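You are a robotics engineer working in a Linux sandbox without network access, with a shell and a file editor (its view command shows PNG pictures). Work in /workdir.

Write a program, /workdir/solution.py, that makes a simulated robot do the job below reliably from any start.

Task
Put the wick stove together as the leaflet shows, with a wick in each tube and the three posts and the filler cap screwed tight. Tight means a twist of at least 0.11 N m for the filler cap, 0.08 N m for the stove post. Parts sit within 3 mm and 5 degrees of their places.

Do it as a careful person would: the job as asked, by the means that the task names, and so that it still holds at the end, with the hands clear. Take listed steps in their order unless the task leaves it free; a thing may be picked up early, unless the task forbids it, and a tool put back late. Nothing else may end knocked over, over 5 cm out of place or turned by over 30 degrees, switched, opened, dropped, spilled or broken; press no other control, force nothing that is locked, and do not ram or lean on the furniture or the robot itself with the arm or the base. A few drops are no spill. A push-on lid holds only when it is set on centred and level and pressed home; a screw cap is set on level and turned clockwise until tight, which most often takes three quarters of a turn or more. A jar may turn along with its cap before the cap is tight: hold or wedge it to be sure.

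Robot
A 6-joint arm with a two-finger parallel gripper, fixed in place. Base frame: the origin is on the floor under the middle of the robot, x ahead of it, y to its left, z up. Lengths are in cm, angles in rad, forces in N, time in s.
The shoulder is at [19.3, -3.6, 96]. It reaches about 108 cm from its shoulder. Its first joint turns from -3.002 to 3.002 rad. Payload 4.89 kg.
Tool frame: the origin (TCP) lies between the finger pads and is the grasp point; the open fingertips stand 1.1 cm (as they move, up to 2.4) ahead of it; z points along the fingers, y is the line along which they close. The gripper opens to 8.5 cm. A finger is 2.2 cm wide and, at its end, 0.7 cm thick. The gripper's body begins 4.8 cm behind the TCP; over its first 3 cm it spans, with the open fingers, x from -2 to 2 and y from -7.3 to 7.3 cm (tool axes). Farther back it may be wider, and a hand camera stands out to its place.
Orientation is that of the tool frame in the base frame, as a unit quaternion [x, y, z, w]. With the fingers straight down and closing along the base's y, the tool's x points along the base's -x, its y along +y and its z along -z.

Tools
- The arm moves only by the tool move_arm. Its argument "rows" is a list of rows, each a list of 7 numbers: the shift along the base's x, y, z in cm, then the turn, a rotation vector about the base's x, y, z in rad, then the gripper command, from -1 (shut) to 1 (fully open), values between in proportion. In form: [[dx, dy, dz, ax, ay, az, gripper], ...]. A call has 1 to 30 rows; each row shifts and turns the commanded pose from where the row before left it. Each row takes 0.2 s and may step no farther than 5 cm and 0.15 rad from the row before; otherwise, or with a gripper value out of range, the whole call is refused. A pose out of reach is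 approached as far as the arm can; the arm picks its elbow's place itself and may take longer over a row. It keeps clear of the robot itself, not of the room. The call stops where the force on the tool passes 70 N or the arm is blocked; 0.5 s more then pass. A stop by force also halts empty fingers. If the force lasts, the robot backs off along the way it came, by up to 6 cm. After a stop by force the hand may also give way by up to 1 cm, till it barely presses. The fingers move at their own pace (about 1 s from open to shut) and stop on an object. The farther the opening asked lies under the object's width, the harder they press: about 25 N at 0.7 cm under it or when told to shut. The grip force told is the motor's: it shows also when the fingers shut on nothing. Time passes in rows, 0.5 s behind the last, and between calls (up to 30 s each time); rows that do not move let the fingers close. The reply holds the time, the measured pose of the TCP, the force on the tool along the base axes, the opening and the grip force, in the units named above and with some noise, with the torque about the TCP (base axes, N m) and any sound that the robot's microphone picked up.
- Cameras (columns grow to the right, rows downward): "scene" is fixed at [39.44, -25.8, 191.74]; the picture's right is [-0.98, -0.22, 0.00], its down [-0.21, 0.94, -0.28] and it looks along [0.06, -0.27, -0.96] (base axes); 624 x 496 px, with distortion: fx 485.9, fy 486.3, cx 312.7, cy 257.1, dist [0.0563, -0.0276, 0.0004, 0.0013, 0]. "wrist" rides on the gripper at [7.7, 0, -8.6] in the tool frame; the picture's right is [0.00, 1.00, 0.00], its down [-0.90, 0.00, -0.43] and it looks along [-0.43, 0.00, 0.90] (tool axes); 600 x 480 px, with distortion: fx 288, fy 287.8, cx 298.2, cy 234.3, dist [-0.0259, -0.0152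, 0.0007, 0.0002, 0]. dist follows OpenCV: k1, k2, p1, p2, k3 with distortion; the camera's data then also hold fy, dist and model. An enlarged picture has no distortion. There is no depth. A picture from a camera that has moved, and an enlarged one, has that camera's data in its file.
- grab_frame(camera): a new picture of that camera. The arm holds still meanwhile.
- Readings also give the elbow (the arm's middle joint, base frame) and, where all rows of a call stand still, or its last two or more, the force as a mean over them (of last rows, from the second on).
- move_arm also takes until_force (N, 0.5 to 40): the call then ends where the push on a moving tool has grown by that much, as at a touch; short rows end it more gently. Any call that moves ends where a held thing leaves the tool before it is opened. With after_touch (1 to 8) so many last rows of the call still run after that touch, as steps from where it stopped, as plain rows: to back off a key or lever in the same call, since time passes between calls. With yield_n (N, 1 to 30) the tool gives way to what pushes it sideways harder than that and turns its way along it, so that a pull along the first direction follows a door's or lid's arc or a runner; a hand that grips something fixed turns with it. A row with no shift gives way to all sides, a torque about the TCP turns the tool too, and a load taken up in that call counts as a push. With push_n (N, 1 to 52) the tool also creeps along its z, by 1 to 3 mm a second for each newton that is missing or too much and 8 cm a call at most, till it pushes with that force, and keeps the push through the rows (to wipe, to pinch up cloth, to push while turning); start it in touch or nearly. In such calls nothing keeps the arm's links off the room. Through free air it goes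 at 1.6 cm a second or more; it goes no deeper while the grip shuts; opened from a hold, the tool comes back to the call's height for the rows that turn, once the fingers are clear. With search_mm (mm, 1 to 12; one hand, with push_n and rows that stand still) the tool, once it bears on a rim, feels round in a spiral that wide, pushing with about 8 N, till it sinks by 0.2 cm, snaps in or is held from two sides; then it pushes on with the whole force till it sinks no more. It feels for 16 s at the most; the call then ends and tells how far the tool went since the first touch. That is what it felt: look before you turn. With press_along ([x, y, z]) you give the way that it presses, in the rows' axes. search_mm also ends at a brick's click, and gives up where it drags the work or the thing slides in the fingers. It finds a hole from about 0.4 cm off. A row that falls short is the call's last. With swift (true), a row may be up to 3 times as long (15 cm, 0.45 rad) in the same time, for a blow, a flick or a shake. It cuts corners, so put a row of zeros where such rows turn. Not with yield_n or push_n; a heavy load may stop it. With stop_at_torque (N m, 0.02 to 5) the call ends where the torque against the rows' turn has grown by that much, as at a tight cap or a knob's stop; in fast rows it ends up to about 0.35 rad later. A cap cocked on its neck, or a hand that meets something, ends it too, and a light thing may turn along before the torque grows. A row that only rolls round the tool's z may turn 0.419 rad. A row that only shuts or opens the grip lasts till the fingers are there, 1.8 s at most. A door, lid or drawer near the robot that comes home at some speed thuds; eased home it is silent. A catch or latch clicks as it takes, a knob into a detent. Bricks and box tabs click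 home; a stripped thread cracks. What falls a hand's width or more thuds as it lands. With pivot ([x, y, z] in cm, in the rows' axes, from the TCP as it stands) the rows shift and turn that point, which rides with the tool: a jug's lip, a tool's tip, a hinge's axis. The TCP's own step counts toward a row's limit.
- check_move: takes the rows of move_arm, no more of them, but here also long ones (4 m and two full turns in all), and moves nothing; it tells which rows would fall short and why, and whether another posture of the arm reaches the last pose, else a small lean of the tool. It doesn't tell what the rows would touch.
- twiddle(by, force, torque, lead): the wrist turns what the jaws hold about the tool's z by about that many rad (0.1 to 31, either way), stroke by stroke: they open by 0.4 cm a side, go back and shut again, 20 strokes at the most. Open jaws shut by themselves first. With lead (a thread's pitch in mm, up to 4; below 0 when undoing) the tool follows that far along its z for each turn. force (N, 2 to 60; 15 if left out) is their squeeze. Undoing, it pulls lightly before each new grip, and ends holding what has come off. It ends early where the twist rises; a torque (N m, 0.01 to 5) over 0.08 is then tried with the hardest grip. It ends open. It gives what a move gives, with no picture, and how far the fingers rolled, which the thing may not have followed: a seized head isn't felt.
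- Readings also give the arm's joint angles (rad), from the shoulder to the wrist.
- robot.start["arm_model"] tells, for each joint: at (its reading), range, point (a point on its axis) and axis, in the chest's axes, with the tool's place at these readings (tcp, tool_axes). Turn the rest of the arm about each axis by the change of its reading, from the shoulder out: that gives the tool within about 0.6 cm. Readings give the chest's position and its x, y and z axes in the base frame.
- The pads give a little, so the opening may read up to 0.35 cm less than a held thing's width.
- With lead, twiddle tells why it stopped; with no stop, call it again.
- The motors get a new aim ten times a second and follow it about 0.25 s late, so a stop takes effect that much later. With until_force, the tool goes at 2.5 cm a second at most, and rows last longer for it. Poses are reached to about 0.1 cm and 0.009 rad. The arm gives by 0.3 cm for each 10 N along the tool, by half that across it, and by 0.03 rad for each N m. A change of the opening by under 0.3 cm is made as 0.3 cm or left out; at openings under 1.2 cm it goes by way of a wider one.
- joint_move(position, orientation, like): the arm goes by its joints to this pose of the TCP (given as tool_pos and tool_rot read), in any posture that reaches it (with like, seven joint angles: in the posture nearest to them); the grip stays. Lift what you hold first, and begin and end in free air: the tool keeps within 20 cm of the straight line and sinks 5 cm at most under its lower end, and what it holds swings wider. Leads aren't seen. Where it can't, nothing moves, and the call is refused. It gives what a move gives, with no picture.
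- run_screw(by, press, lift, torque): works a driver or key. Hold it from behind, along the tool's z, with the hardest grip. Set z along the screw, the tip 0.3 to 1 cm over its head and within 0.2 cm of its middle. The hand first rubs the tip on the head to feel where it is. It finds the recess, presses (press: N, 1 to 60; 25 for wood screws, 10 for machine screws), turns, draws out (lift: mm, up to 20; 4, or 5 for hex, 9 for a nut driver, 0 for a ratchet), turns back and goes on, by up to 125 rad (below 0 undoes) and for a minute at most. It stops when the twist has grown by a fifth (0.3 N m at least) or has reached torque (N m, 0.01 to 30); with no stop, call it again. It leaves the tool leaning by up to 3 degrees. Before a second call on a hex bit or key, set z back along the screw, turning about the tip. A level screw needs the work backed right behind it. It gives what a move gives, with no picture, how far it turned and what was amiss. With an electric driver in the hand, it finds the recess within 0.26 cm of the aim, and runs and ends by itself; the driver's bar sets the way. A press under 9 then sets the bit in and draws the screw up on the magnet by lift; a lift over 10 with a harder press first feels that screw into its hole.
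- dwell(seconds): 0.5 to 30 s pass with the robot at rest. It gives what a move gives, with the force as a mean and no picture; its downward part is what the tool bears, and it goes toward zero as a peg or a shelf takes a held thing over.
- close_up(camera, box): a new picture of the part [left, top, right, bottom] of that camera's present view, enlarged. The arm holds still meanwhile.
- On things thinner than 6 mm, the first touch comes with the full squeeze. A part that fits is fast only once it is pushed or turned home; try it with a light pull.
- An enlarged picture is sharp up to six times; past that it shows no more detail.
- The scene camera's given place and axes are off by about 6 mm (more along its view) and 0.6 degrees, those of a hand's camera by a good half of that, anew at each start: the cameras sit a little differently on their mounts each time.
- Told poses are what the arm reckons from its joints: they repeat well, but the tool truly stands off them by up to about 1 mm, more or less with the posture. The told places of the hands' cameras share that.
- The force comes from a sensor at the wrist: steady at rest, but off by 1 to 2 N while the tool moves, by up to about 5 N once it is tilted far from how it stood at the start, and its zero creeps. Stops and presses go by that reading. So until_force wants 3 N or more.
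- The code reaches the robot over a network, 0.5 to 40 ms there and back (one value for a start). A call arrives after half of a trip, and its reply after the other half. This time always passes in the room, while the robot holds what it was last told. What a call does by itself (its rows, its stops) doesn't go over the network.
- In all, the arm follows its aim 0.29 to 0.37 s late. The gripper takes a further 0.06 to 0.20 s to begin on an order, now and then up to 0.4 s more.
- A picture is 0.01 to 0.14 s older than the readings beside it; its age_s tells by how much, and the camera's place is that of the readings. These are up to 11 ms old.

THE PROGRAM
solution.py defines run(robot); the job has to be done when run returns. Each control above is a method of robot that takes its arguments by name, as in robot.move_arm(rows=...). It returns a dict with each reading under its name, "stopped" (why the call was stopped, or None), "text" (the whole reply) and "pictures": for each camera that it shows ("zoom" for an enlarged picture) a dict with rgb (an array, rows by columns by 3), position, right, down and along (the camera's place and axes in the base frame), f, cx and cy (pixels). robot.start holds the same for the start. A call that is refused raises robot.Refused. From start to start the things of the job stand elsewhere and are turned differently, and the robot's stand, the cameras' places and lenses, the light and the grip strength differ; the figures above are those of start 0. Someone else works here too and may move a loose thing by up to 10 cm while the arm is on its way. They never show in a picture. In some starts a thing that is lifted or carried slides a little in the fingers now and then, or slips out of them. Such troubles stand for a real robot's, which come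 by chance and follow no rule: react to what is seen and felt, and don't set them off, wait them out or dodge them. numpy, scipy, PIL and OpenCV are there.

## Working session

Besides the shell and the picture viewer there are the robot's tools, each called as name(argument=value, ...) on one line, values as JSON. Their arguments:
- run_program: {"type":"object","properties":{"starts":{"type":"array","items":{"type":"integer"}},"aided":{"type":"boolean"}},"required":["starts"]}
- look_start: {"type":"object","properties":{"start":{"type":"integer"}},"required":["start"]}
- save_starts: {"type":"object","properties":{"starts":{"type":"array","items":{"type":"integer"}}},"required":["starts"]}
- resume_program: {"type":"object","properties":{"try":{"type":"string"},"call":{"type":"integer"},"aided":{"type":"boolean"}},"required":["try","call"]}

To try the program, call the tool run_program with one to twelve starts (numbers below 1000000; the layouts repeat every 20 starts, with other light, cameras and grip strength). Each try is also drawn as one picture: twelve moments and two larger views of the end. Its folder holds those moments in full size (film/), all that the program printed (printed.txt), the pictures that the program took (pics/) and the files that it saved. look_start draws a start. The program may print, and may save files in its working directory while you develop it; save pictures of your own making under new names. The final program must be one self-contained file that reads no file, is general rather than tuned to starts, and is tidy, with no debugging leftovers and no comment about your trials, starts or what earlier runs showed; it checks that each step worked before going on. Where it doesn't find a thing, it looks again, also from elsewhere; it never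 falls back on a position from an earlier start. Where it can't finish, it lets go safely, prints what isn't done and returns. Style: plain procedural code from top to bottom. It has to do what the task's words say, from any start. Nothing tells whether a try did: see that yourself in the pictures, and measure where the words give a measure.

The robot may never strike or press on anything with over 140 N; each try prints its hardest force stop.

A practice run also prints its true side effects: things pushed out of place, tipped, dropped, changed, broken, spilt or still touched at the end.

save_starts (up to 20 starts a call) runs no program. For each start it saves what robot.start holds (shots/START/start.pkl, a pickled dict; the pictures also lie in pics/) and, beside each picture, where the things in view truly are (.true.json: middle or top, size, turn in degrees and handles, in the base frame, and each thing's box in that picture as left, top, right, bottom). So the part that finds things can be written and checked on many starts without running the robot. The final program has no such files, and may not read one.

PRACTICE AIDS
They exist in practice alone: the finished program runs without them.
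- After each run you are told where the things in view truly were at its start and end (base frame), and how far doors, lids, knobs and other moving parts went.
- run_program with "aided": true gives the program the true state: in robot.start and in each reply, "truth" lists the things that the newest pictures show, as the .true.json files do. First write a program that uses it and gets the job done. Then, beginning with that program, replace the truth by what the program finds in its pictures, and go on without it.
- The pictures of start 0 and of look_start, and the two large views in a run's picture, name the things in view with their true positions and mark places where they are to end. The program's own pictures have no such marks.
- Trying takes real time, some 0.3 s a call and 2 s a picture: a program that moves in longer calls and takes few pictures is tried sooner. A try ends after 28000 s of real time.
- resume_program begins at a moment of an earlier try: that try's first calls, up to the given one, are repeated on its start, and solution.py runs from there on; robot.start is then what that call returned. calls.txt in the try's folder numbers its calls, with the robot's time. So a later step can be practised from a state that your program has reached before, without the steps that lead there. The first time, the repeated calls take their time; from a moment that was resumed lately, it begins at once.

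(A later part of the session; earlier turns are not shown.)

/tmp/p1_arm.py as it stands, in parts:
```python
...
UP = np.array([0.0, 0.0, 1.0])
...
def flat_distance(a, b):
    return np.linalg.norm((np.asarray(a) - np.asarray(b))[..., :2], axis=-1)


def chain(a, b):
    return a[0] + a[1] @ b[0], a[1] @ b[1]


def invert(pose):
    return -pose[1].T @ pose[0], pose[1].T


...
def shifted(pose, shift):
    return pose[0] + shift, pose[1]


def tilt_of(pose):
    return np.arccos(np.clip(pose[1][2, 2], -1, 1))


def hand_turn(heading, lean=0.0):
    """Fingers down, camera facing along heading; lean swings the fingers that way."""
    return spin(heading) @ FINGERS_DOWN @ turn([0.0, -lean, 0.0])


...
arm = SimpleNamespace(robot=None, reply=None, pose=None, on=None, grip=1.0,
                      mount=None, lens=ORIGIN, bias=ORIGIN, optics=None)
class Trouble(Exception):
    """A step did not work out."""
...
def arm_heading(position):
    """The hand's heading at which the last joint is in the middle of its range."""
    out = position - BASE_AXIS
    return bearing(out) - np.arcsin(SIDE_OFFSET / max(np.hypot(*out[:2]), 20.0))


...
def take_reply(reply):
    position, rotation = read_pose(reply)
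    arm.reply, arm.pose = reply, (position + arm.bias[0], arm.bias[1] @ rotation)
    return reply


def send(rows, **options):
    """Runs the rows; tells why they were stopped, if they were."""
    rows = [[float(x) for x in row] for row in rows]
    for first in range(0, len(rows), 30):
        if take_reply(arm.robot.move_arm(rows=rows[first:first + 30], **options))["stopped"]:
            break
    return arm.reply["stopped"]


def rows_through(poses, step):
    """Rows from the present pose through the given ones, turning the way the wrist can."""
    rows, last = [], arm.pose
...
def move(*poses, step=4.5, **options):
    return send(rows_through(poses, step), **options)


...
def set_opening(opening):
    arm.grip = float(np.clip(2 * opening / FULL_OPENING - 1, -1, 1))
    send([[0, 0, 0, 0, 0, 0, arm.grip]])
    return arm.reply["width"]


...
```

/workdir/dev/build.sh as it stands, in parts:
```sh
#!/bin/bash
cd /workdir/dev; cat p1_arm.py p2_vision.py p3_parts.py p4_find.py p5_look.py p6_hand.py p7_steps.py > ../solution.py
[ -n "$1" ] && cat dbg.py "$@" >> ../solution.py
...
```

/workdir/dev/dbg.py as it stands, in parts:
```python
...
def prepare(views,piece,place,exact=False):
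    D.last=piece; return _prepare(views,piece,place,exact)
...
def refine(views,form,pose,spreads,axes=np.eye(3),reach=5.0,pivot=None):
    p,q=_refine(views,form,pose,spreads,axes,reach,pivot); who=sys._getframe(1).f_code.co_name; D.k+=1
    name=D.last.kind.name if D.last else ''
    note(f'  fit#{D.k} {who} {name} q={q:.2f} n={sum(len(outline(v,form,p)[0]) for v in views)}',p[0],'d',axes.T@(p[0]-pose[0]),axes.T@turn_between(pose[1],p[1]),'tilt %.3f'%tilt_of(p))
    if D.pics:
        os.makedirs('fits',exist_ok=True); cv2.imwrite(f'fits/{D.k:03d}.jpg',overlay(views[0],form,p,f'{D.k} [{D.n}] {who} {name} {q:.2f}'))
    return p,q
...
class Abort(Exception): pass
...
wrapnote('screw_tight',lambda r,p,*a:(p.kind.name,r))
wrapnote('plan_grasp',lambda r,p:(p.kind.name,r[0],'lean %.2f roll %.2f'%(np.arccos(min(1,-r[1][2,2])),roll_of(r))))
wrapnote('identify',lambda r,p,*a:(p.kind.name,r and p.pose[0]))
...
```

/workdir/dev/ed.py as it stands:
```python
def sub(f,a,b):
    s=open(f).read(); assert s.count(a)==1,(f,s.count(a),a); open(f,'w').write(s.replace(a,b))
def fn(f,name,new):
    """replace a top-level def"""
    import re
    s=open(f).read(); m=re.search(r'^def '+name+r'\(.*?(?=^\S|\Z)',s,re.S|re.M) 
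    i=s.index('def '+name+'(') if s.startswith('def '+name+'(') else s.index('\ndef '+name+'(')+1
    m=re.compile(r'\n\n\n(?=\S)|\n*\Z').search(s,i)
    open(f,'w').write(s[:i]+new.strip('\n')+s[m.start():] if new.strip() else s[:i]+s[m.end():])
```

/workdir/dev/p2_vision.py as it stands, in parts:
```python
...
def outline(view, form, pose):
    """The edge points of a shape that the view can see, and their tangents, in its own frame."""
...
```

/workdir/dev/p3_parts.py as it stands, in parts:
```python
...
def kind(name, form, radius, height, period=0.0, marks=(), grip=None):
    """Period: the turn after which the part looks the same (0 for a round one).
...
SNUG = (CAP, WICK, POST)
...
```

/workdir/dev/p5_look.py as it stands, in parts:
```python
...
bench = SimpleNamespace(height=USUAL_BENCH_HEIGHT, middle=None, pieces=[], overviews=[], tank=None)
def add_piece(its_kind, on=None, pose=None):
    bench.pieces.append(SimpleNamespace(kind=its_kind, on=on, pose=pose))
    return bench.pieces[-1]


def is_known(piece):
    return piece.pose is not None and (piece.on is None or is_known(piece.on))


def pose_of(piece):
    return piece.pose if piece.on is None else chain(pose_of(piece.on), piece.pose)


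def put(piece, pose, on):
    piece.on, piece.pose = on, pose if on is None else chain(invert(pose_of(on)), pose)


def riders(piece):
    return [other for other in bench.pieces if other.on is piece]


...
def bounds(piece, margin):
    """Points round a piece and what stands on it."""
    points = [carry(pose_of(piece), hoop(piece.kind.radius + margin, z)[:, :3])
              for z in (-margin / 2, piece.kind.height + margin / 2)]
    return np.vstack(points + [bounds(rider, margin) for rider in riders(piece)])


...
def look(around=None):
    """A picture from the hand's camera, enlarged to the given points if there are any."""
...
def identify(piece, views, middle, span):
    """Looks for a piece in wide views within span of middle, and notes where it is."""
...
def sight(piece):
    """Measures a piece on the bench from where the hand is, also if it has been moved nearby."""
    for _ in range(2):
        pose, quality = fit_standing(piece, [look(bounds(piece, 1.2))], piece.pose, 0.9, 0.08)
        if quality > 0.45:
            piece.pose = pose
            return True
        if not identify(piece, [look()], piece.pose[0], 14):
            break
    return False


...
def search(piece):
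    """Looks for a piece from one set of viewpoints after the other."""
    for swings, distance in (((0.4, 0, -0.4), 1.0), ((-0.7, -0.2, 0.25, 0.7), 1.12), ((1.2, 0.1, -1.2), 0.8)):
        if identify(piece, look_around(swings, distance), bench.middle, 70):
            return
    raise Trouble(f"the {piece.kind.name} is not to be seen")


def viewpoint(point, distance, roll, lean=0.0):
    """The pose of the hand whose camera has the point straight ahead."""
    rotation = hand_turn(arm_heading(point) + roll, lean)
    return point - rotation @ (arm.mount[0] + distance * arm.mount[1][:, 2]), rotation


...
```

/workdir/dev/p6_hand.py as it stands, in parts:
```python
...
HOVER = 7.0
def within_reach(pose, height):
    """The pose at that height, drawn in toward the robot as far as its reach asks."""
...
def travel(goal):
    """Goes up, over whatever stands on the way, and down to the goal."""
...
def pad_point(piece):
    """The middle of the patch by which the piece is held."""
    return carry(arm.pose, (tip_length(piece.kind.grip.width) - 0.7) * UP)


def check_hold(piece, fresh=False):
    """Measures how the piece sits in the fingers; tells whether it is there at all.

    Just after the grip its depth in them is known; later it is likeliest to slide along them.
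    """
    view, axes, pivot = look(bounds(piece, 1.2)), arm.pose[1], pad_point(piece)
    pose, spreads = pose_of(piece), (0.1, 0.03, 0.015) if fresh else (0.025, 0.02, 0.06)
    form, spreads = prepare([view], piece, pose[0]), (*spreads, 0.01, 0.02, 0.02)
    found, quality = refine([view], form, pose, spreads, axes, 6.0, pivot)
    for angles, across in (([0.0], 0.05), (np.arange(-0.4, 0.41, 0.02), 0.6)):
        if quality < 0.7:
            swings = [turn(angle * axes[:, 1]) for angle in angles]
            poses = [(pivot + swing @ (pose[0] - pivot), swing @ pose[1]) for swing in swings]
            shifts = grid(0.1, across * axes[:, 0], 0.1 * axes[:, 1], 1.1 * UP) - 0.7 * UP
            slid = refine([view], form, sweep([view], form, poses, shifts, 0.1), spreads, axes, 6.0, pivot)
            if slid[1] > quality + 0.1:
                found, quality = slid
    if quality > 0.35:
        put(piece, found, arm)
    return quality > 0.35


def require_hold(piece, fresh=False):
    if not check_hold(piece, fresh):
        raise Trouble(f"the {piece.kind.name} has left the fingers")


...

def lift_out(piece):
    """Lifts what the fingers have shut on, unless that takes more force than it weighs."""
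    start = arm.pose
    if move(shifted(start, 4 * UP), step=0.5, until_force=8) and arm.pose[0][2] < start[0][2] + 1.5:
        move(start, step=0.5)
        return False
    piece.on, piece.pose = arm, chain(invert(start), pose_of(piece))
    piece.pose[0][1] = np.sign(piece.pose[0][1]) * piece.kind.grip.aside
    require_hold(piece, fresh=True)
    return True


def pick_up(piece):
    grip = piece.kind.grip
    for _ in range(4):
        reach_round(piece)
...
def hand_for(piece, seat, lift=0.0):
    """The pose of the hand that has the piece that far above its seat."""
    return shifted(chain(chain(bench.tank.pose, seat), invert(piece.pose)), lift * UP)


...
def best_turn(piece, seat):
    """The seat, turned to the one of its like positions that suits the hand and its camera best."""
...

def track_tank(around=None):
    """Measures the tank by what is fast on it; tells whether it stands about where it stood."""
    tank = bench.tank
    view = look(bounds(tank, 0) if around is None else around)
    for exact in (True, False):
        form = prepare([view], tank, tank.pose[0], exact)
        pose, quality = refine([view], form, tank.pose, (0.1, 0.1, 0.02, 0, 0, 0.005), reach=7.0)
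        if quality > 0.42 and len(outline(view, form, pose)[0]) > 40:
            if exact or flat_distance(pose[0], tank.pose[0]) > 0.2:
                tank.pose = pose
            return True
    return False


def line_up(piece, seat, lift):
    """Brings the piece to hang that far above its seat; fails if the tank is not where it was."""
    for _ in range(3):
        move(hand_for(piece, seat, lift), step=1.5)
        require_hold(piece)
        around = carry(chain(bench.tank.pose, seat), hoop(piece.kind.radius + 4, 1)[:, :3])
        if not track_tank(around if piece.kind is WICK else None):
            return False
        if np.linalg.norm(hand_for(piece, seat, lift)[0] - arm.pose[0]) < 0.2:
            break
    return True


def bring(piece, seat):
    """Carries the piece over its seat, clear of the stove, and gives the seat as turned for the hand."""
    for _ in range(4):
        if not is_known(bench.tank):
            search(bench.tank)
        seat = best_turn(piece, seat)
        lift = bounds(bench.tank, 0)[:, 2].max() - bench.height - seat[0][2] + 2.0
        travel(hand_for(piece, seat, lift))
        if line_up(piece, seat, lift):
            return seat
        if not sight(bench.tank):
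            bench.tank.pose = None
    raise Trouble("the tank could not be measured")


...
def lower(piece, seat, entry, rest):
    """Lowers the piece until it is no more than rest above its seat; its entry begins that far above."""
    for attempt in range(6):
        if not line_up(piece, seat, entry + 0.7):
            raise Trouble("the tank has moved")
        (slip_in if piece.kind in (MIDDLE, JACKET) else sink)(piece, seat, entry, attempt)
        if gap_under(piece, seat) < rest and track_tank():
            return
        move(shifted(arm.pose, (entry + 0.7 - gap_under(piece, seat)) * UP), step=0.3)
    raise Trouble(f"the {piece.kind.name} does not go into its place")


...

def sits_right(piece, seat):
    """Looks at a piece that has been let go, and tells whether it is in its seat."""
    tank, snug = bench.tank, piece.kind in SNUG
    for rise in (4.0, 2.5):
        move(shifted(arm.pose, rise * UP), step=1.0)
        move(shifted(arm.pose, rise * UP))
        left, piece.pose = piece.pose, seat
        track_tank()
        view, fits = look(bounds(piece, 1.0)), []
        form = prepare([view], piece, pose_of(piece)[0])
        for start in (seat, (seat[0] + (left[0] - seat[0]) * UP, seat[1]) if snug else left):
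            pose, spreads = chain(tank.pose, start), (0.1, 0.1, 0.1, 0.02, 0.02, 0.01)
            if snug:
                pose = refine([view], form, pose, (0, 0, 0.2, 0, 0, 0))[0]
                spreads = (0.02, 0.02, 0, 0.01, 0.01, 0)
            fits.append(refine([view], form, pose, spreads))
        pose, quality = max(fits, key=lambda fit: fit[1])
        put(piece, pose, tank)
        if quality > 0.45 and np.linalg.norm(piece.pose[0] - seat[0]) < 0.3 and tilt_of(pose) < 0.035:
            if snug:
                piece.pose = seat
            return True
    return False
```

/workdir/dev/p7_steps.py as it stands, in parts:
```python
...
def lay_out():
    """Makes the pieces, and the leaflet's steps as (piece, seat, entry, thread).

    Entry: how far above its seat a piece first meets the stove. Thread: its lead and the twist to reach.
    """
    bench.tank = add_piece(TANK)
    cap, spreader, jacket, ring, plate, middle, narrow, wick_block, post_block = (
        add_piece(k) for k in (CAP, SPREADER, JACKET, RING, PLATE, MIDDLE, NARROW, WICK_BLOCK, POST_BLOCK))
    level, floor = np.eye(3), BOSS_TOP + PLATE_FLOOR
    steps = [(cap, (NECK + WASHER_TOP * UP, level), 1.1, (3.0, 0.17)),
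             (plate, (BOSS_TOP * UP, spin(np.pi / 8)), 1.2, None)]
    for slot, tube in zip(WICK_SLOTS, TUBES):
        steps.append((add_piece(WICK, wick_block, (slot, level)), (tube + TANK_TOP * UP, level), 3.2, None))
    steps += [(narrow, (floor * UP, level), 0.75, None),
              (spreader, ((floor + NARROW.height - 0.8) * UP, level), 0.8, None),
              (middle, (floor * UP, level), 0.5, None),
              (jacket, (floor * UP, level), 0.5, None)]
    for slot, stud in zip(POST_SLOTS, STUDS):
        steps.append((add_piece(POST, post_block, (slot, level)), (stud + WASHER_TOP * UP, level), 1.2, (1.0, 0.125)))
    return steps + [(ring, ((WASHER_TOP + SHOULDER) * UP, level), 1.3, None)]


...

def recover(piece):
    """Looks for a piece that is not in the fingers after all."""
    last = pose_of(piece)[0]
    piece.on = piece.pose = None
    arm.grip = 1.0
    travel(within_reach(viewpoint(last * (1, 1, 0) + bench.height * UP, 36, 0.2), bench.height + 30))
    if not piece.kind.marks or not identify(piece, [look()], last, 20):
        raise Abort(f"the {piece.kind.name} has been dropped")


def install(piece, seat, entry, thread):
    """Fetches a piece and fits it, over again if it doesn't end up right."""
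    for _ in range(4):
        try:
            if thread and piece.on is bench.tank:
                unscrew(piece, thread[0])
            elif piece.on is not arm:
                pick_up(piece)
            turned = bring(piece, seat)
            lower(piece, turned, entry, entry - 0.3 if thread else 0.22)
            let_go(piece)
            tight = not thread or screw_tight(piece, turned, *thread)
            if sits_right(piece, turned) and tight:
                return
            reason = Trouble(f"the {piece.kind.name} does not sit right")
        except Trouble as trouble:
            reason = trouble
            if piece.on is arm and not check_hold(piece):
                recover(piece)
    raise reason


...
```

```bash
cd /workdir; awk '/STEP 1 /{f=1} f' runs/026_start10/log.txt | cut -c1-260 | head -70
```

```text
[37] STEP 1 filler cap
[37] PLAN_GRASP filler cap [ 48.292 -72.289  75.705] lean 0.00 roll 0.42
[41]   fit#39 fit_standing filler cap q=0.92 n=78 [ 48.436 -72.294  72.895] d [-0.006 -0.005  0.   ] [0. 0. 0.] tilt 0.000
[43]   move_arm {'until_force': 6} 9 z 75.79 F [-0.3, 0.0, 0.5] T [0.0, -0.04, 0.0] w 4.63 
[45]   move_arm {'until_force': 8} 9 z 79.72 F [0.0, -0.3, -0.4] T [0.04, -0.01, -0.01] w 2.96 
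[46]   fit#40 check_hold filler cap q=0.87 n=75 [ 48.467 -72.211  76.808] d [0.001 0.028 0.001] [-0.003 -0.011  0.   ] tilt 0.012
[51]   fit#41 check_hold filler cap q=0.87 n=75 [ 46.484 -50.154  84.1  ] d [-0.002  0.003 -0.002] [ 0.002 -0.008  0.   ] tilt 0.007
[52]   fit#42 track_tank tank q=0.94 n=227 [ 52.714 -55.127  72.899] d [-0.017 -0.011  0.004] [ 0.     0.    -0.001] tilt 0.000
[54]   fit#43 check_hold filler cap q=0.88 n=75 [ 46.498 -50.163  81.029] d [-0.004 -0.003  0.002] [ 0.006 -0.002  0.001] tilt 0.004
[55]   fit#44 track_tank tank q=0.98 n=63 [ 52.713 -55.132  72.899] d [-0.001 -0.005 -0.   ] [0. 0. 0.] tilt 0.000
[57]   move_arm {'until_force': 4} 18 z 82.72 F [-0.8, -0.3, -2.3] T [-0.01, -0.12, -0.01] w 2.96 stopped in row 10: the force on the tool changed by as much as was asked; the commanded pose now lies on the row's line, as far along as the tool got
[58]   move_arm {'until_force': 4} 9 z 82.72 F [-0.9, 0.2, 0.2] T [0.05, -0.09, -0.01] w 2.96 stopped in row 3: the force on the tool changed by as much as was asked; the commanded pose now lies on the row's line, as far along as the tool got
[58] SINK filler cap attempt 0 gap 0.59 off [-0.084  0.006]
[59]   fit#45 track_tank tank q=0.92 n=49 [ 52.632 -55.103  72.906] d [-0.081  0.029  0.008] [0.    0.    0.005] tilt 0.000
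[61]   move_arm {'until_force': 6} 1 z 82.71 F [-0.4, -0.2, 0.5] T [0.03, -0.06, 0.0] w 3.8 
[65]   twiddle {'by': 20.0, 'force': 20, 'torque': 0.17, 'lead': 3.0} 0 z 82.29 F [-0.7, -0.3, 0.5] T [0.05, -0.1, 0.0] w 4.37 mean force: [-0.58, -0.04, 0.65] fingers rolled: 12.479 strokes: 7 stopped: the twist at the wrist rose to the torque asked for
[65] SCREW_TIGHT filler cap True
[68]   fit#46 track_tank tank q=0.39 n=404 [ 52.586 -55.063  72.914] d [-0.046  0.039  0.008] [ 0.    0.   -0.02] tilt 0.000
[68]   fit#47 track_tank tank q=0.39 n=404 [ 52.586 -55.063  72.914] d [-0.046  0.039  0.008] [ 0.    0.   -0.02] tilt 0.000
[69]   fit#48 sits_right filler cap q=0.22 n=77 [ 46.35  -50.149  79.161] d [ 0.     0.    -0.046] [0. 0. 0.] tilt 0.000
[69]   fit#49 sits_right filler cap q=0.49 n=78 [ 46.362 -50.087  79.161] d [0.012 0.062 0.   ] [-0.036  0.018 -0.   ] tilt 0.040
[69]   fit#50 sits_right filler cap q=0.26 n=77 [ 46.35  -50.149  79.685] d [ 0.     0.    -0.138] [0. 0. 0.] tilt 0.000
[69]   fit#51 sits_right filler cap q=0.42 n=77 [ 46.336 -50.097  79.685] d [-0.014  0.052  0.   ] [-0.014  0.    -0.   ] tilt 0.014
[72]   fit#52 track_tank tank q=0.34 n=494 [ 52.577 -55.066  72.908] d [-0.055  0.037  0.002] [ 0.     0.    -0.024] tilt 0.000
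[72]   fit#53 track_tank tank q=0.34 n=494 [ 52.577 -55.066  72.908] d [-0.055  0.037  0.002] [ 0.     0.    -0.024] tilt 0.000
[73]   fit#54 sits_right filler cap q=0.36 n=77 [ 46.35  -50.149  79.11 ] d [ 0.     0.    -0.096] [0. 0. 0.] tilt 0.000
[73]   fit#55 sits_right filler cap q=0.47 n=78 [ 46.371 -50.083  79.11 ] d [0.021 0.066 0.   ] [-0.02   0.018 -0.   ] tilt 0.026
[73]   fit#56 sits_right filler cap q=0.34 n=77 [ 46.35  -50.149  79.106] d [ 0.     0.    -0.055] [0. 0. 0.] tilt 0.000
[73]   fit#57 sits_right filler cap q=0.46 n=78 [ 46.372 -50.083  79.106] d [0.022 0.066 0.   ] [-0.018  0.017 -0.   ] tilt 0.025
[73] SITS_RIGHT filler cap True [0. 0. 0.]
[73] STATE s5 call 73 t 156 real 163
[73] STEP 5 burner plate
[73] PLAN_GRASP burner plate [ 69.665 -42.751  76.645] lean 0.00 roll -0.35
[77]   fit#58 fit_standing burner plate q=0.92 n=972 [ 69.79  -42.807  72.895] d [-0.025 -0.057  0.   ] [0. 0. 0.] tilt 0.000
[79]   move_arm {'until_force': 6} 9 z 76.72 F [-0.6, 0.1, 0.3] T [0.01, -0.08, 0.01] w 4.37 
[81]   move_arm {'until_force': 8} 9 z 80.72 F [0.1, 0.0, -1.8] T [0.02, 0.01, -0.01] w 2.39 
[82]   fit#59 check_hold burner plate q=0.90 n=687 [ 69.803 -42.79   76.878] d [0.02  0.015 0.011] [-0.001 -0.001 -0.   ] tilt 0.002
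[87]   fit#60 check_hold burner plate q=0.92 n=686 [ 52.595 -55.049  84.144] d [ 0.003 -0.    -0.   ] [-0. -0. -0.] tilt 0.004
[88]   fit#61 track_tank tank q=0.75 n=130 [ 52.686 -54.942  72.906] d [ 0.054  0.161 -0.   ] [ 0.     0.    -0.007] tilt 0.000
[90]   fit#62 check_hold burner plate q=0.92 n=687 [ 52.722 -54.98   82.749] d [ 0.002  0.    -0.   ] [-0.     0.    -0.001] tilt 0.004
[91]   fit#63 track_tank tank q=0.73 n=138 [ 52.678 -54.967  72.902] d [-0.008 -0.026 -0.004] [0.    0.    0.001] tilt 0.000
[93]   move_arm {'until_force': 4} 18 z 85.91 F [0.0, -0.1, 1.4] T [0.02, 0.06, 0.0] w 2.39 stopped in row 7: the force on the tool changed by as much as was asked; the commanded pose now lies on the row's line, as far along as the tool got
[94]   move_arm {'until_force': 4} 15 z 85.91 F [-0.2, 0.5, 0.9] T [-0.05, 0.03, -0.01] w 2.39 stopped in row 4: the force on the tool changed by as much as was asked; the commanded pose now lies on the row's line, as far along as the tool got
[94] SINK burner plate attempt 0 gap 1.18 off [0.034 0.06 ]
[97]   fit#64 check_hold burner plate q=0.93 n=687 [ 52.594 -54.98   82.771] d [-0.003 -0.001 -0.002] [ 0.001 -0.002 -0.001] tilt 0.004
[98]   fit#65 track_tank tank q=0.65 n=136 [ 52.668 -54.935  72.896] d [-0.01   0.032 -0.006] [0.    0.    0.002] tilt 0.000
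[100]   move_arm {'until_force': 4} 19 z 85.91 F [-0.4, -0.1, 1.3] T [0.0, 0.02, 0.02] w 2.39 stopped in row 7: the force on the tool changed by as much as was asked; the commanded pose now lies on the row's line, as far along as the tool got
[101]   move_arm {'until_force': 4} 16 z 85.90 F [-0.2, 0.1, 0.9] T [0.02, -0.08, 0.02] w 2.39 stopped in row 5: the force on the tool changed by as much as was asked; the commanded pose now lies on the row's line, as far along as the tool got
[101] SINK burner plate attempt 1 gap 1.19 off [ 0.04 -0.02]
[104]   fit#66 check_hold burner plate q=0.93 n=688 [ 52.698 -54.931  82.756] d [ 0.002 -0.003  0.   ] [ 0.001  0.001 -0.001] tilt 0.006
[105]   fit#67 track_tank tank q=0.73 n=138 [ 52.692 -54.932  72.887] d [ 0.024  0.002 -0.008] [0.    0.    0.001] tilt 0.000
[107]   move_arm {'until_force': 4} 18 z 85.91 F [0.3, -0.2, 0.5] T [0.0, 0.03, 0.01] w 2.39 stopped in row 7: the force on the tool changed by as much as was asked; the commanded pose now lies on the row's line, as far along as the tool got
[108]   move_arm {'until_force': 4} 15 z 85.91 F [-0.3, 0.0, 0.8] T [-0.04, -0.04, 0.0] w 2.39 stopped in row 4: the force on the tool changed by as much as was asked; the commanded pose now lies on the row's line, as far along as the tool got
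[108] SINK burner plate attempt 2 gap 1.19 off [-0.156 -0.04 ]
[111]   fit#68 check_hold burner plate q=0.92 n=687 [ 52.711 -54.957  82.86 ] d [-0.002  0.001 -0.001] [-0.    -0.    -0.001] tilt 0.002
[112]   fit#69 track_tank tank q=0.72 n=137 [ 52.689 -54.925  72.881] d [-0.003  0.007 -0.006] [0.    0.    0.002] tilt 0.000
[114]   move_arm {'until_force': 4} 18 z 85.89 F [-0.6, 0.0, 1.0] T [0.01, -0.02, 0.0] w 2.39 stopped in row 7: the force on the tool changed by as much as was asked; the commanded pose now lies on the row's line, as far along as the tool got
[115]   move_arm {'until_force': 4} 15 z 85.89 F [-0.3, -0.1, -0.3] T [-0.08, -0.05, 0.02] w 2.39 stopped in row 4: the force on the tool changed by as much as was asked; the commanded pose now lies on the row's line, as far along as the tool got
[115] SINK burner plate attempt 3 gap 1.18 off [-0.012 -0.125]
[118]   fit#70 check_hold burner plate q=0.92 n=687 [ 52.685 -54.871  82.856] d [ 0.     0.002 -0.006] [-0.    -0.001 -0.001] tilt 0.007
[119]   fit#71 track_tank tank q=0.68 n=137 [ 52.674 -54.926  72.878] d [-0.016 -0.001 -0.003] [ 0.     0.    -0.001] tilt 0.000
[121]   move_arm {'until_force': 4} 19 z 85.90 F [-0.4, 0.1, 1.3] T [0.0, -0.05, 0.0] w 2.39 stopped in row 7: the force on the tool changed by as much as was asked; the commanded pose now lies on the row's line, as far along as the tool got
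[122]   move_arm {'until_force': 4} 16 z 85.90 F [-0.6, 0.6, 1.8] T [-0.06, -0.03, -0.01] w 2.39 stopped in row 4: the force on the tool changed by as much as was asked; the commanded pose now lies on the row's line, as far along as the tool got
[122] SINK burner plate attempt 4 gap 1.21 off [ 0.096 -0.022]
[125]   fit#72 check_hold burner plate q=0.92 n=687 [ 52.775 -54.989  82.808] d [-0.    -0.002  0.002] [ 0.    -0.001 -0.001] tilt 0.002
[126]   fit#73 track_tank tank q=0.66 n=138 [ 52.687 -54.942  72.876] d [ 0.013 -0.016 -0.002] [0. 0. 0.] tilt 0.000
[128]   move_arm {'until_force': 4} 18 z 85.89 F [0.0, -0.3, 0.9] T [-0.01, -0.08, 0.0] w 2.39 stopped in row 6: the force on the tool changed by as much as was asked; the commanded pose now lies on the row's line, as far along as the tool got
[129]   move_arm {'until_force': 4} 15 z 85.88 F [0.1, -0.5, 0.4] T [0.03, 0.02, 0.03] w 2.39 stopped in row 4: the force on the tool changed by as much as was asked; the commanded pose now lies on the row's line, as far along as the tool got
[129] SINK burner plate attempt 5 gap 1.18 off [-0.058  0.187]
[130] TROUBLE the burner plate does not go into its place
```

```bash
cd /workdir; cat > dev/qs.py <<'E'
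import sys,glob,re,collections
import numpy as np
Q=collections.defaultdict(list);W=collections.defaultdict(list)
for pat in sys.argv[1:]:
  for d in sorted(glob.glob(f'/workdir/runs/{pat}*')):
    step='';best={}
    for l in open(d+'/log.txt'):
        m=re.search(r'STEP \d+ (.*)',l)
        if m: step=m.group(1)
        m=re.search(r'\[(\d+)\]\s+fit#(\d+) (\S+) (.*) q=(\S+) n=(\d+)',l)
        if m and step:
            k=(m.group(3),m.group(4),step,m.group(1)); best[k]=max(best.get(k,(0,0)),(float(m.group(5)),int(m.group(6))))
        m=re.search(r"until_force': 4\}.* w (\S+)",l)
        if m: W[step].append(float(m.group(1)))
    for k,v in best.items(): Q[k[:3]].append(v)
for k in sorted(Q):
    a=np.array(Q[k]); print(k[0][:10],'|',k[1][:8],'|',k[2][:8],len(a),'q',np.round(np.percentile(a[:,0],[0,10,50]),2),'n',np.percentile(a[:,1],[0,50]).astype(int))
for k in W: print(k,min(W[k]),max(W[k]))
E
python3 dev/qs.py 025 026_start5 026_start15
```

```text
check_hold | burner p | burner p 15 q [0.88 0.9  0.92] n [673 684]
check_hold | filler c | filler c 15 q [0.76 0.77 0.88] n [69 70]
check_hold | flame sp | flame sp 15 q [0.81 0.85 0.86] n [142 145]
check_hold | green ja | green ja 15 q [0.85 0.89 0.92] n [208 237]
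check_hold | middle c | middle c 15 q [0.91 0.92 0.95] n [219 258]
check_hold | narrow c | narrow c 17 q [0.86 0.9  0.92] n [234 239]
check_hold | pan ring | pan ring 15 q [0.8  0.81 0.83] n [268 288]
check_hold | post | post 53 q [0.69 0.77 0.85] n [ 92 127]
check_hold | wick | wick 159 q [0.77 0.84 0.92] n [61 68]
fit_standi | burner p | burner p 5 q [0.9  0.91 0.92] n [950 965]
fit_standi | filler c | filler c 13 q [0.   0.24 0.92] n [43 78]
fit_standi | flame sp | flame sp 9 q [0.   0.6  0.82] n [189 190]
fit_standi | green ja | green ja 5 q [0.71 0.76 0.88] n [319 326]
fit_standi | middle c | middle c 5 q [0.82 0.83 0.87] n [325 326]
fit_standi | narrow c | narrow c 8 q [0.03 0.58 0.96] n [254 294]
fit_standi | pan ring | pan ring 5 q [0.83 0.84 0.88] n [437 451]
fit_standi | post blo | post 15 q [0.8  0.86 0.91] n [329 431]
fit_standi | tank | wick 13 q [0.84 0.87 0.91] n [1115 1543]
fit_standi | wick blo | wick 40 q [0.74 0.76 0.88] n [259 408]
sits_right | burner p | burner p 5 q [0.89 0.91 0.93] n [891 906]
sits_right | filler c | filler c 5 q [0.77 0.8  0.88] n [77 78]
sits_right | flame sp | flame sp 5 q [0.8  0.8  0.85] n [190 191]
sits_right | green ja | green ja 5 q [0.85 0.85 0.91] n [262 284]
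sits_right | middle c | middle c 5 q [0.92 0.92 0.94] n [258 275]
sits_right | narrow c | narrow c 5 q [0.91 0.91 0.94] n [230 264]
sits_right | pan ring | pan ring 5 q [0.83 0.83 0.86] n [441 449]
sits_right | post | post 15 q [0.51 0.56 0.76] n [106 138]
sits_right | wick | wick 69 q [0.22 0.27 0.56] n [44 46]
track_tank | tank | burner p 20 q [0.83 0.86 0.93] n [103 254]
track_tank | tank | filler c 20 q [0.88 0.92 0.96] n [ 71 217]
track_tank | tank | flame sp 20 q [0.78 0.8  0.83] n [449 500]
track_tank | tank | green ja 20 q [0.64 0.7  0.92] n [45 93]
track_tank | tank | middle c 20 q [0.69 0.78 0.83] n [124 218]
track_tank | tank | narrow c 22 q [0.74 0.76 0.84] n [365 510]
track_tank | tank | pan ring 20 q [0.58 0.61 0.66] n [150 249]
track_tank | tank | post 67 q [0.   0.67 0.81] n [ 18 207]
track_tank | tank | wick 228 q [0.51 0.67 0.84] n [ 76 273]
filler cap 2.95 3.0
burner plate 2.33 2.42
wick 0.7 0.77
narrow chimney 5.59 5.69
flame spreader 1.75 1.79
middle chimney 0.24 0.29
green jacket 0.1 0.29
post 1.47 1.49
pan ring 4.99 5.0
```

```bash
cd /workdir; python3 dev/sm.py 025 40 | cut -c1-150 | head -90
```

```text
== 025_start0 ['[719] END t 1200 real 1760']
 twiddle 12.27T 18.98T 15.70 3.351T 17.80 3.351T
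 ins cap0:0.62 plat0:-0.04 chim0:-0.00 spre0:-0.04 chim0:0.08 jack0:0.07 post0:0.32 post0:0.30 post0:0.33 ring0:0.10
  [37] PLAN_GRASP filler cap [ 53.569 -83.434  75.924] lean 0.30 roll 0.40
  [47] PLAN_GRASP filler cap [ 53.769 -83.56   75.924] lean 0.30 roll 0.40
  [52] IDENTIFY filler cap [ 45.921 -88.874  72.895]
  [53] PLAN_GRASP filler cap [ 46.002 -88.326  75.924] lean 0.30 roll -0.39
  [143] SITS_RIGHT wick False [ 0.    -0.     0.187]
  [143] TROUBLE the wick does not sit right
  [174] SITS_RIGHT wick False [-0.   -0.    0.04]
  [174] TROUBLE the wick does not sit right
  [231] SITS_RIGHT wick False [-0.    -0.    -0.004]
  [231] TROUBLE the wick does not sit right
  [249]#116 track tank q0.53 n183 d[ 0.01 -0.   -0.01] r[ 0.  0. -0.]
  [261] SITS_RIGHT wick False [-0.   -0.    0.13]
  [261] TROUBLE the wick does not sit right
  [550] PLAN_GRASP green jacket [ 23.776 -97.356  84.542] lean 0.40 roll 0.19
  [633]#252 track tank q0.00 n18 d[0. 0. 0.] r[0. 0. 0.]
  [633] TROUBLE the tank has moved
== 025_start1 ['[733] END t 1119 real 1681']
 twiddle 11.93T 18.83T 18.5 0.017T 17.27 1.396T
 ins cap0:0.62 plat0:0.00 chim0:-0.01 spre0:-0.01 chim0:0.08 jack0:0.08 post0:0.34 post0:0.33 post0:1.32 post1:0.44 ring0:0.09
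  [56] IDENTIFY filler cap [ 41.222 -52.601  72.928]
  [205] SITS_RIGHT wick False [-0.     0.     0.136]
  [205] TROUBLE the wick does not sit right
  [238] SITS_RIGHT wick False [-0.     0.     0.128]
  [238] TROUBLE the wick does not sit right
  [270] SITS_RIGHT wick False [0.    0.    0.107]
  [270] TROUBLE the wick does not sit right
  [388] SITS_RIGHT wick False [-0.    -0.     0.155]
  [388] TROUBLE the wick does not sit right
  [493]#206 check narrow chimney q0.39 n238 d[ 0.02  0.   -0.01] r[-0.  0. -0.]
  [567] PLAN_GRASP green jacket [ 73.322 -76.399  84.538] lean 0.60 roll 0.34
  [579]#238 check green jacket q0.53 n236 d[ 0.08 -0.17 -0.09] r[ 0.02 -0.   -0.  ]
  [677]#273 check post q0.53 n129 d[-0.11  0.05 -0.  ] r[-0.   -0.02 -0.  ]
== 025_start3 ['[712] END t 1185 real 1768']
 twiddle 12.60T 19.89 1.065T 15.70 3.159T 17.45 1.431T
 ins cap0:0.64 plat0:-0.03 chim0:-0.01 spre0:-0.03 chim0:0.11 jack0:0.07 post0:0.34 post0:0.31 post0:0.34 ring0:0.08
  [144]#76 track tank q0.51 n167 d[ 0.01 -0.   -0.01] r[ 0.  0. -0.]
  [182] SITS_RIGHT wick False [ 0.    -0.     0.135]
  [182] TROUBLE the wick does not sit right
  [244] SITS_RIGHT wick False [ 0.    -0.     0.167]
  [244] TROUBLE the wick does not sit right
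  [274] SITS_RIGHT wick False [0.    0.    0.102]
  [274] TROUBLE the wick does not sit right
  [356] SITS_RIGHT wick False [-0.     0.     0.175]
  [356] TROUBLE the wick does not sit right
  [438] SITS_RIGHT wick False [-0.    -0.     0.007]
  [438] TROUBLE the wick does not sit right
  [481]#208 check narrow chimney q0.43 n234 d[ 0.03 -0.    0.02] r[ 0.  0. -0.]
  [522] PLAN_GRASP middle chimney [ 53.233 -77.703  82.871] lean 0.10 roll -0.60
  [619] PLAN_GRASP post [ 20.498 -65.169  87.992] lean nan roll -0.06
```

```bash
cd /workdir; python3 dev/sm.py 026 14 | cut -c1-130 | grep -v "^  \[.*track" | head -60; python3 dev/qs.py 026_start5 026_start15 026_start4 | grep sits_right
```

```text
== 026_start10 ['[279] END t 349 real 393']
 twiddle 12.47T
 ins cap0:0.59 plat0:1.18 plat1:1.19 plat2:1.19 plat3:1.18 plat4:1.21 plat5:1.18 plat0:1.19 plat1:1.19 plat2:1.18 plat3:1.20 plat4
  [130] TROUBLE the burner plate does not go into its place
  [179] TROUBLE the burner plate does not go into its place
  [228] TROUBLE the burner plate does not go into its place
  [277] TROUBLE the burner plate does not go into its place
== 026_start15 ['[570] END t 963 real 1200']
 twiddle 12.39T 18.62T 18.72T 16.93 1.815T
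 ins cap0:0.65 plat0:-0.05 chim0:-0.03 spre0:0.02 chim0:0.10 jack0:0.06 post0:0.36 post0:0.27 post0:0.30 ring0:0.07
  [349] IDENTIFY flame spreader [ 21.157 -85.039  72.74 ]
  [378] PLAN_GRASP middle chimney [ 48.064 -83.315  82.82 ] lean 0.20 roll -0.17
  [409] PLAN_GRASP green jacket [ 25.971 -99.219  84.35 ] lean 0.60 roll -0.08
  [418]#196 check green jacket q0.92 n233 d[ 0.16 -0.11 -0.08] r[-0.01 -0.   -0.04]
  [543] PLAN_GRASP pan ring [ 91.883 -33.172  75.539] lean 0.10 roll -0.51
== 026_start4 ['[562] END t 994 real 1225']
 twiddle 12.14T 18.64T 15.88 2.199T 16.93 1.78T
 ins cap0:0.63 plat0:-0.01 chim0:0.03 spre0:-0.03 chim0:0.08 jack0:0.07 post0:0.35 post0:0.32 post0:0.31
  [320] IDENTIFY narrow chimney [ 71.936 -20.584  72.876]
  [409] PLAN_GRASP green jacket [ 41.62  -89.821  84.523] lean 0.40 roll -0.18
  [418]#198 check green jacket q0.62 n230 d[ 0.08 -0.29 -0.12] r[ 0.02  0.01 -0.03]
  [418]#199 check green jacket q0.77 n233 d[ 0.1  -0.13  0.03] r[-0.    0.   -0.04]
  [549]   move_arm {'until_force': 8} 9 z 79.60 F [0.5, -1.0, -0.7] T [0.14, 0.06, 0.0] w 3.95 stopped in row 9: the held thing le
  [550]#247 check pan ring q0.11 n251 d[ 0.04  0.01 -0.02] r[ 0.   -0.01  0.01]
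  [550]#248 check pan ring q0.15 n296 d[ 0.02 -0.01 -0.02] r[ 0. -0.  0.]
  [550]#249 check pan ring q0.37 n321 d[ 0.01 -0.04  0.02] r[-0.    0.    0.01]
  [556]#250 check pan ring q0.17 n355 d[-0.15  0.01  0.03] r[-0.   -0.01 -0.02]
  [556]#251 check pan ring q0.20 n348 d[0.03 0.01 0.02] r[-0.    0.02 -0.  ]
  [556]#252 check pan ring q0.18 n358 d[-0.    0.01  0.03] r[-0.    0.01 -0.  ]
  [556] TROUBLE the pan ring has left the fingers
  [557]#253 check pan ring q0.16 n356 d[-0.11 -0.    0.  ] r[ 0.   -0.01 -0.01]
  [557]#254 check pan ring q0.20 n347 d[ 0.01 -0.    0.  ] r[ 0.    0.01 -0.  ]
== 026_start5 ['[570] END t 974 real 1219']
 twiddle 12.25T 18.60T 18.60T 17.10 1.484T
 ins cap0:0.59 plat0:-0.03 chim0:0.00 spre0:0.01 chim0:0.08 jack0:0.09 post0:0.35 post0:0.30 post0:0.31 ring0:0.09
  [324] IDENTIFY narrow chimney [ 75.031 -14.509  72.841]
  [410] PLAN_GRASP green jacket [ 49.278 -83.118  84.42 ] lean 0.20 roll -0.18
  [422]#196 check green jacket q0.92 n241 d[ 0.02 -0.26 -0.06] r[ 0.01  0.   -0.  ]
sits_right | burner p | burner p 3 q [0.89 0.89 0.91] n [891 906]
sits_right | filler c | filler c 3 q [0.9  0.9  0.92] n [77 78]
sits_right | flame sp | flame sp 3 q [0.8  0.82 0.89] n [190 190]
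sits_right | green ja | green ja 3 q [0.91 0.91 0.91] n [264 281]
sits_right | middle c | middle c 3 q [0.9  0.9  0.92] n [275 280]
sits_right | narrow c | narrow c 3 q [0.91 0.92 0.95] n [230 257]
sits_right | pan ring | pan ring 2 q [0.83 0.83 0.85] n [449 455]
sits_right | post | post 9 q [0.8  0.84 0.88] n [119 138]
sits_right | wick | wick 24 q [0.85 0.86 0.91] n [44 45]
```

```bash
cd /workdir/dev; mkdir -p ../bak/031; cp p*.py dbg.py ../bak/031/; cat > /tmp/ed1.py <<'E'
import sys; sys.path.insert(0,'/workdir/dev')
from ed import *
fn('p1_arm.py','wrench','')
fn('p1_arm.py','send','''
def send(rows, **options):
    """Runs the rows; tells why they were stopped, if they were."""
    rows = [[float(x) for x in row] for row in rows]
    for first in range(0, len(rows), 30):
        if take_reply(arm.robot.move_arm(rows=rows[first:first + 30], **options))["stopped"]:
            break
    if "left the tool" in (arm.reply["stopped"] or "") and riders(arm):
        raise Trouble(f"the {riders(arm)[0].kind.name} has slipped out of the fingers")
    return arm.reply["stopped"]
''')
sub('p5_look.py','if quality > 0.45:\n            piece.pose = pose','if quality > 0.55:\n            piece.pose = pose')
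sub('p5_look.py','SimpleNamespace(kind=its_kind, on=on, pose=pose)','SimpleNamespace(kind=its_kind, on=on, pose=pose, home=None)')
sub('p6_hand.py','''    view, axes, pivot = look(bounds(piece, 1.2)), arm.pose[1], pad_point(piece)
''','''    if abs(arm.reply["width"] - piece.kind.grip.width) > 0.45:
        return False
    view, axes, pivot = look(bounds(piece, 1.2)), arm.pose[1], pad_point(piece)
''')
sub('p6_hand.py','''    if quality > 0.35:
        put(piece, found, arm)
    return quality > 0.35''','''    if quality > 0.5:
        put(piece, found, arm)
    return quality > 0.5''')
fn('p6_hand.py','lift_out','''
def lift_out(piece):
    """Lifts what the fingers have shut on, unless that takes more force than it weighs."""
    start, stand, pose = arm.pose, piece.on, pose_of(piece)
    put(piece, pose, arm)
    piece.pose[0][1] = np.sign(piece.pose[0][1]) * piece.kind.grip.aside
    if stand is not bench.tank:
        piece.home = pose
    if move(shifted(start, 4 * UP), step=0.5, until_force=8) and arm.pose[0][2] < start[0][2] + 1.5:
        put(piece, pose, stand)
        move(start, step=0.5)
        return False
    require_hold(piece, fresh=True)
    return True
''')
fn('p6_hand.py','track_tank','''
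def track_tank(around=None):
    """Measures the tank by what is fast on it; tells whether it stands about where it stood."""
    tank = bench.tank
    view = look(bounds(tank, 0) if around is None else around)
    for exact in (True, False):
        form = prepare([view], tank, tank.pose[0], exact)
        pose, quality = refine([view], form, tank.pose, (0.1, 0.1, 0.02, 0, 0, 0.005), reach=7.0)
        if quality > 0.48 and len(outline(view, form, pose)[0]) > 40:
            if exact or flat_distance(pose[0], tank.pose[0]) > 0.2:
                tank.pose = pose
            return True
    return False


def measure_tank():
    """Looks at the whole tank from above, past whatever the hand holds, and finds it anew if need be."""
    tank = bench.tank
    for roll in (0.2, 1.5, -1.2):
        if not is_known(tank):
            search(tank)
        rotation = hand_turn(arm_heading(tank.pose[0]) + roll)
        travel(within_reach((tank.pose[0] - 5.5 * rotation[:, 0], rotation), bench.height + 39))
        if sight(tank):
            return
    raise Trouble("the tank could not be measured")
''')
fn('p6_hand.py','bring','''
def bring(piece, seat):
    """Carries the piece over its seat, clear of the stove, and gives the seat as turned for the hand."""
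    for attempt in range(4):
        if attempt or not is_known(bench.tank):
            measure_tank()
        seat = best_turn(piece, seat)
        lift = bounds(bench.tank, 0)[:, 2].max() - bench.height - seat[0][2] + 2.0
        travel(hand_for(piece, seat, lift))
        if line_up(piece, seat, lift):
            return seat
    raise Trouble("the tank could not be measured")
''')
fn('p6_hand.py','sits_right','''
def sits_right(piece, seat):
    """Looks at a piece that has been let go, and tells whether it is in its seat."""
    tank, snug, left = bench.tank, piece.kind in SNUG, piece.pose
    move(shifted(arm.pose, 4 * UP), step=1.0)
    above = shifted(arm.pose, 4 * UP)
    for rise in (0.0, 5.0):
        piece.pose = seat
        move(shifted(above, rise * UP))
        if not track_tank():
            measure_tank()
            travel(shifted(above, rise * UP))
        view, fits = look(bounds(piece, 1.0)), []
        form = prepare([view], piece, pose_of(piece)[0])
        for start in (seat, (seat[0] + (left[0] - seat[0]) * UP, seat[1]) if snug else left):
            pose, spreads = chain(tank.pose, start), (0.1, 0.1, 0.1, 0.02, 0.02, 0.01)
            if snug:
                pose = refine([view], form, pose, (0, 0, 0.2, 0, 0, 0))[0]
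                spreads = (0.02, 0.02, 0, 0.01, 0.01, 0)
            fits.append(refine([view], form, pose, spreads))
        pose, quality = max(fits, key=lambda fit: fit[1])
        put(piece, pose, tank)
        if quality > 0.55 and np.linalg.norm(piece.pose[0] - seat[0]) < 0.3 and tilt_of(pose) < 0.035:
            if snug:
                piece.pose = seat
            return True
    return False


def put_back(piece):
    """Sets a held piece down where it came from."""
    hand = chain(piece.home, invert(piece.pose))
    travel(shifted(hand, HOVER * UP))
    move(shifted(hand, -0.3 * UP), step=0.3, until_force=4)
    put(piece, pose_of(piece), None)
    set_opening(piece.kind.grip.opening)
    move(shifted(arm.pose, HOVER * UP))
''')
sub('p6_hand.py','for attempt in range(6):\n        if not line_up','for attempt in range(5):\n        if not line_up')
sub('p7_steps.py','(3.0, 0.17)','(3.0, 0.18)')
fn('p7_steps.py','recover','''
def recover(piece):
    """Looks for a piece that is not in the fingers after all."""
    last = pose_of(piece)[0]
    piece.on = piece.pose = None
    arm.grip = 1.0
    travel(within_reach(viewpoint(last * (1, 1, 0) + bench.height * UP, 36, 0.2), bench.height + 30))
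    if not piece.kind.marks or not identify(piece, [look()], last, 20):
        raise Abort(f"the {piece.kind.name} has been dropped")
''')
sub('p7_steps.py','''            if piece.on is arm and not check_hold(piece):
                recover(piece)
''','''            if piece.on is arm:
                measure_tank() if check_hold(piece) else recover(piece)
''')
sub('dbg.py',"np.arccos(min(1,-r[1][2,2]))","np.arccos(min(1,-r[1][2,2]))")
E
python3 /tmp/ed1.py && ./build.sh e0.py
```

```text
1382 ../solution.py
```

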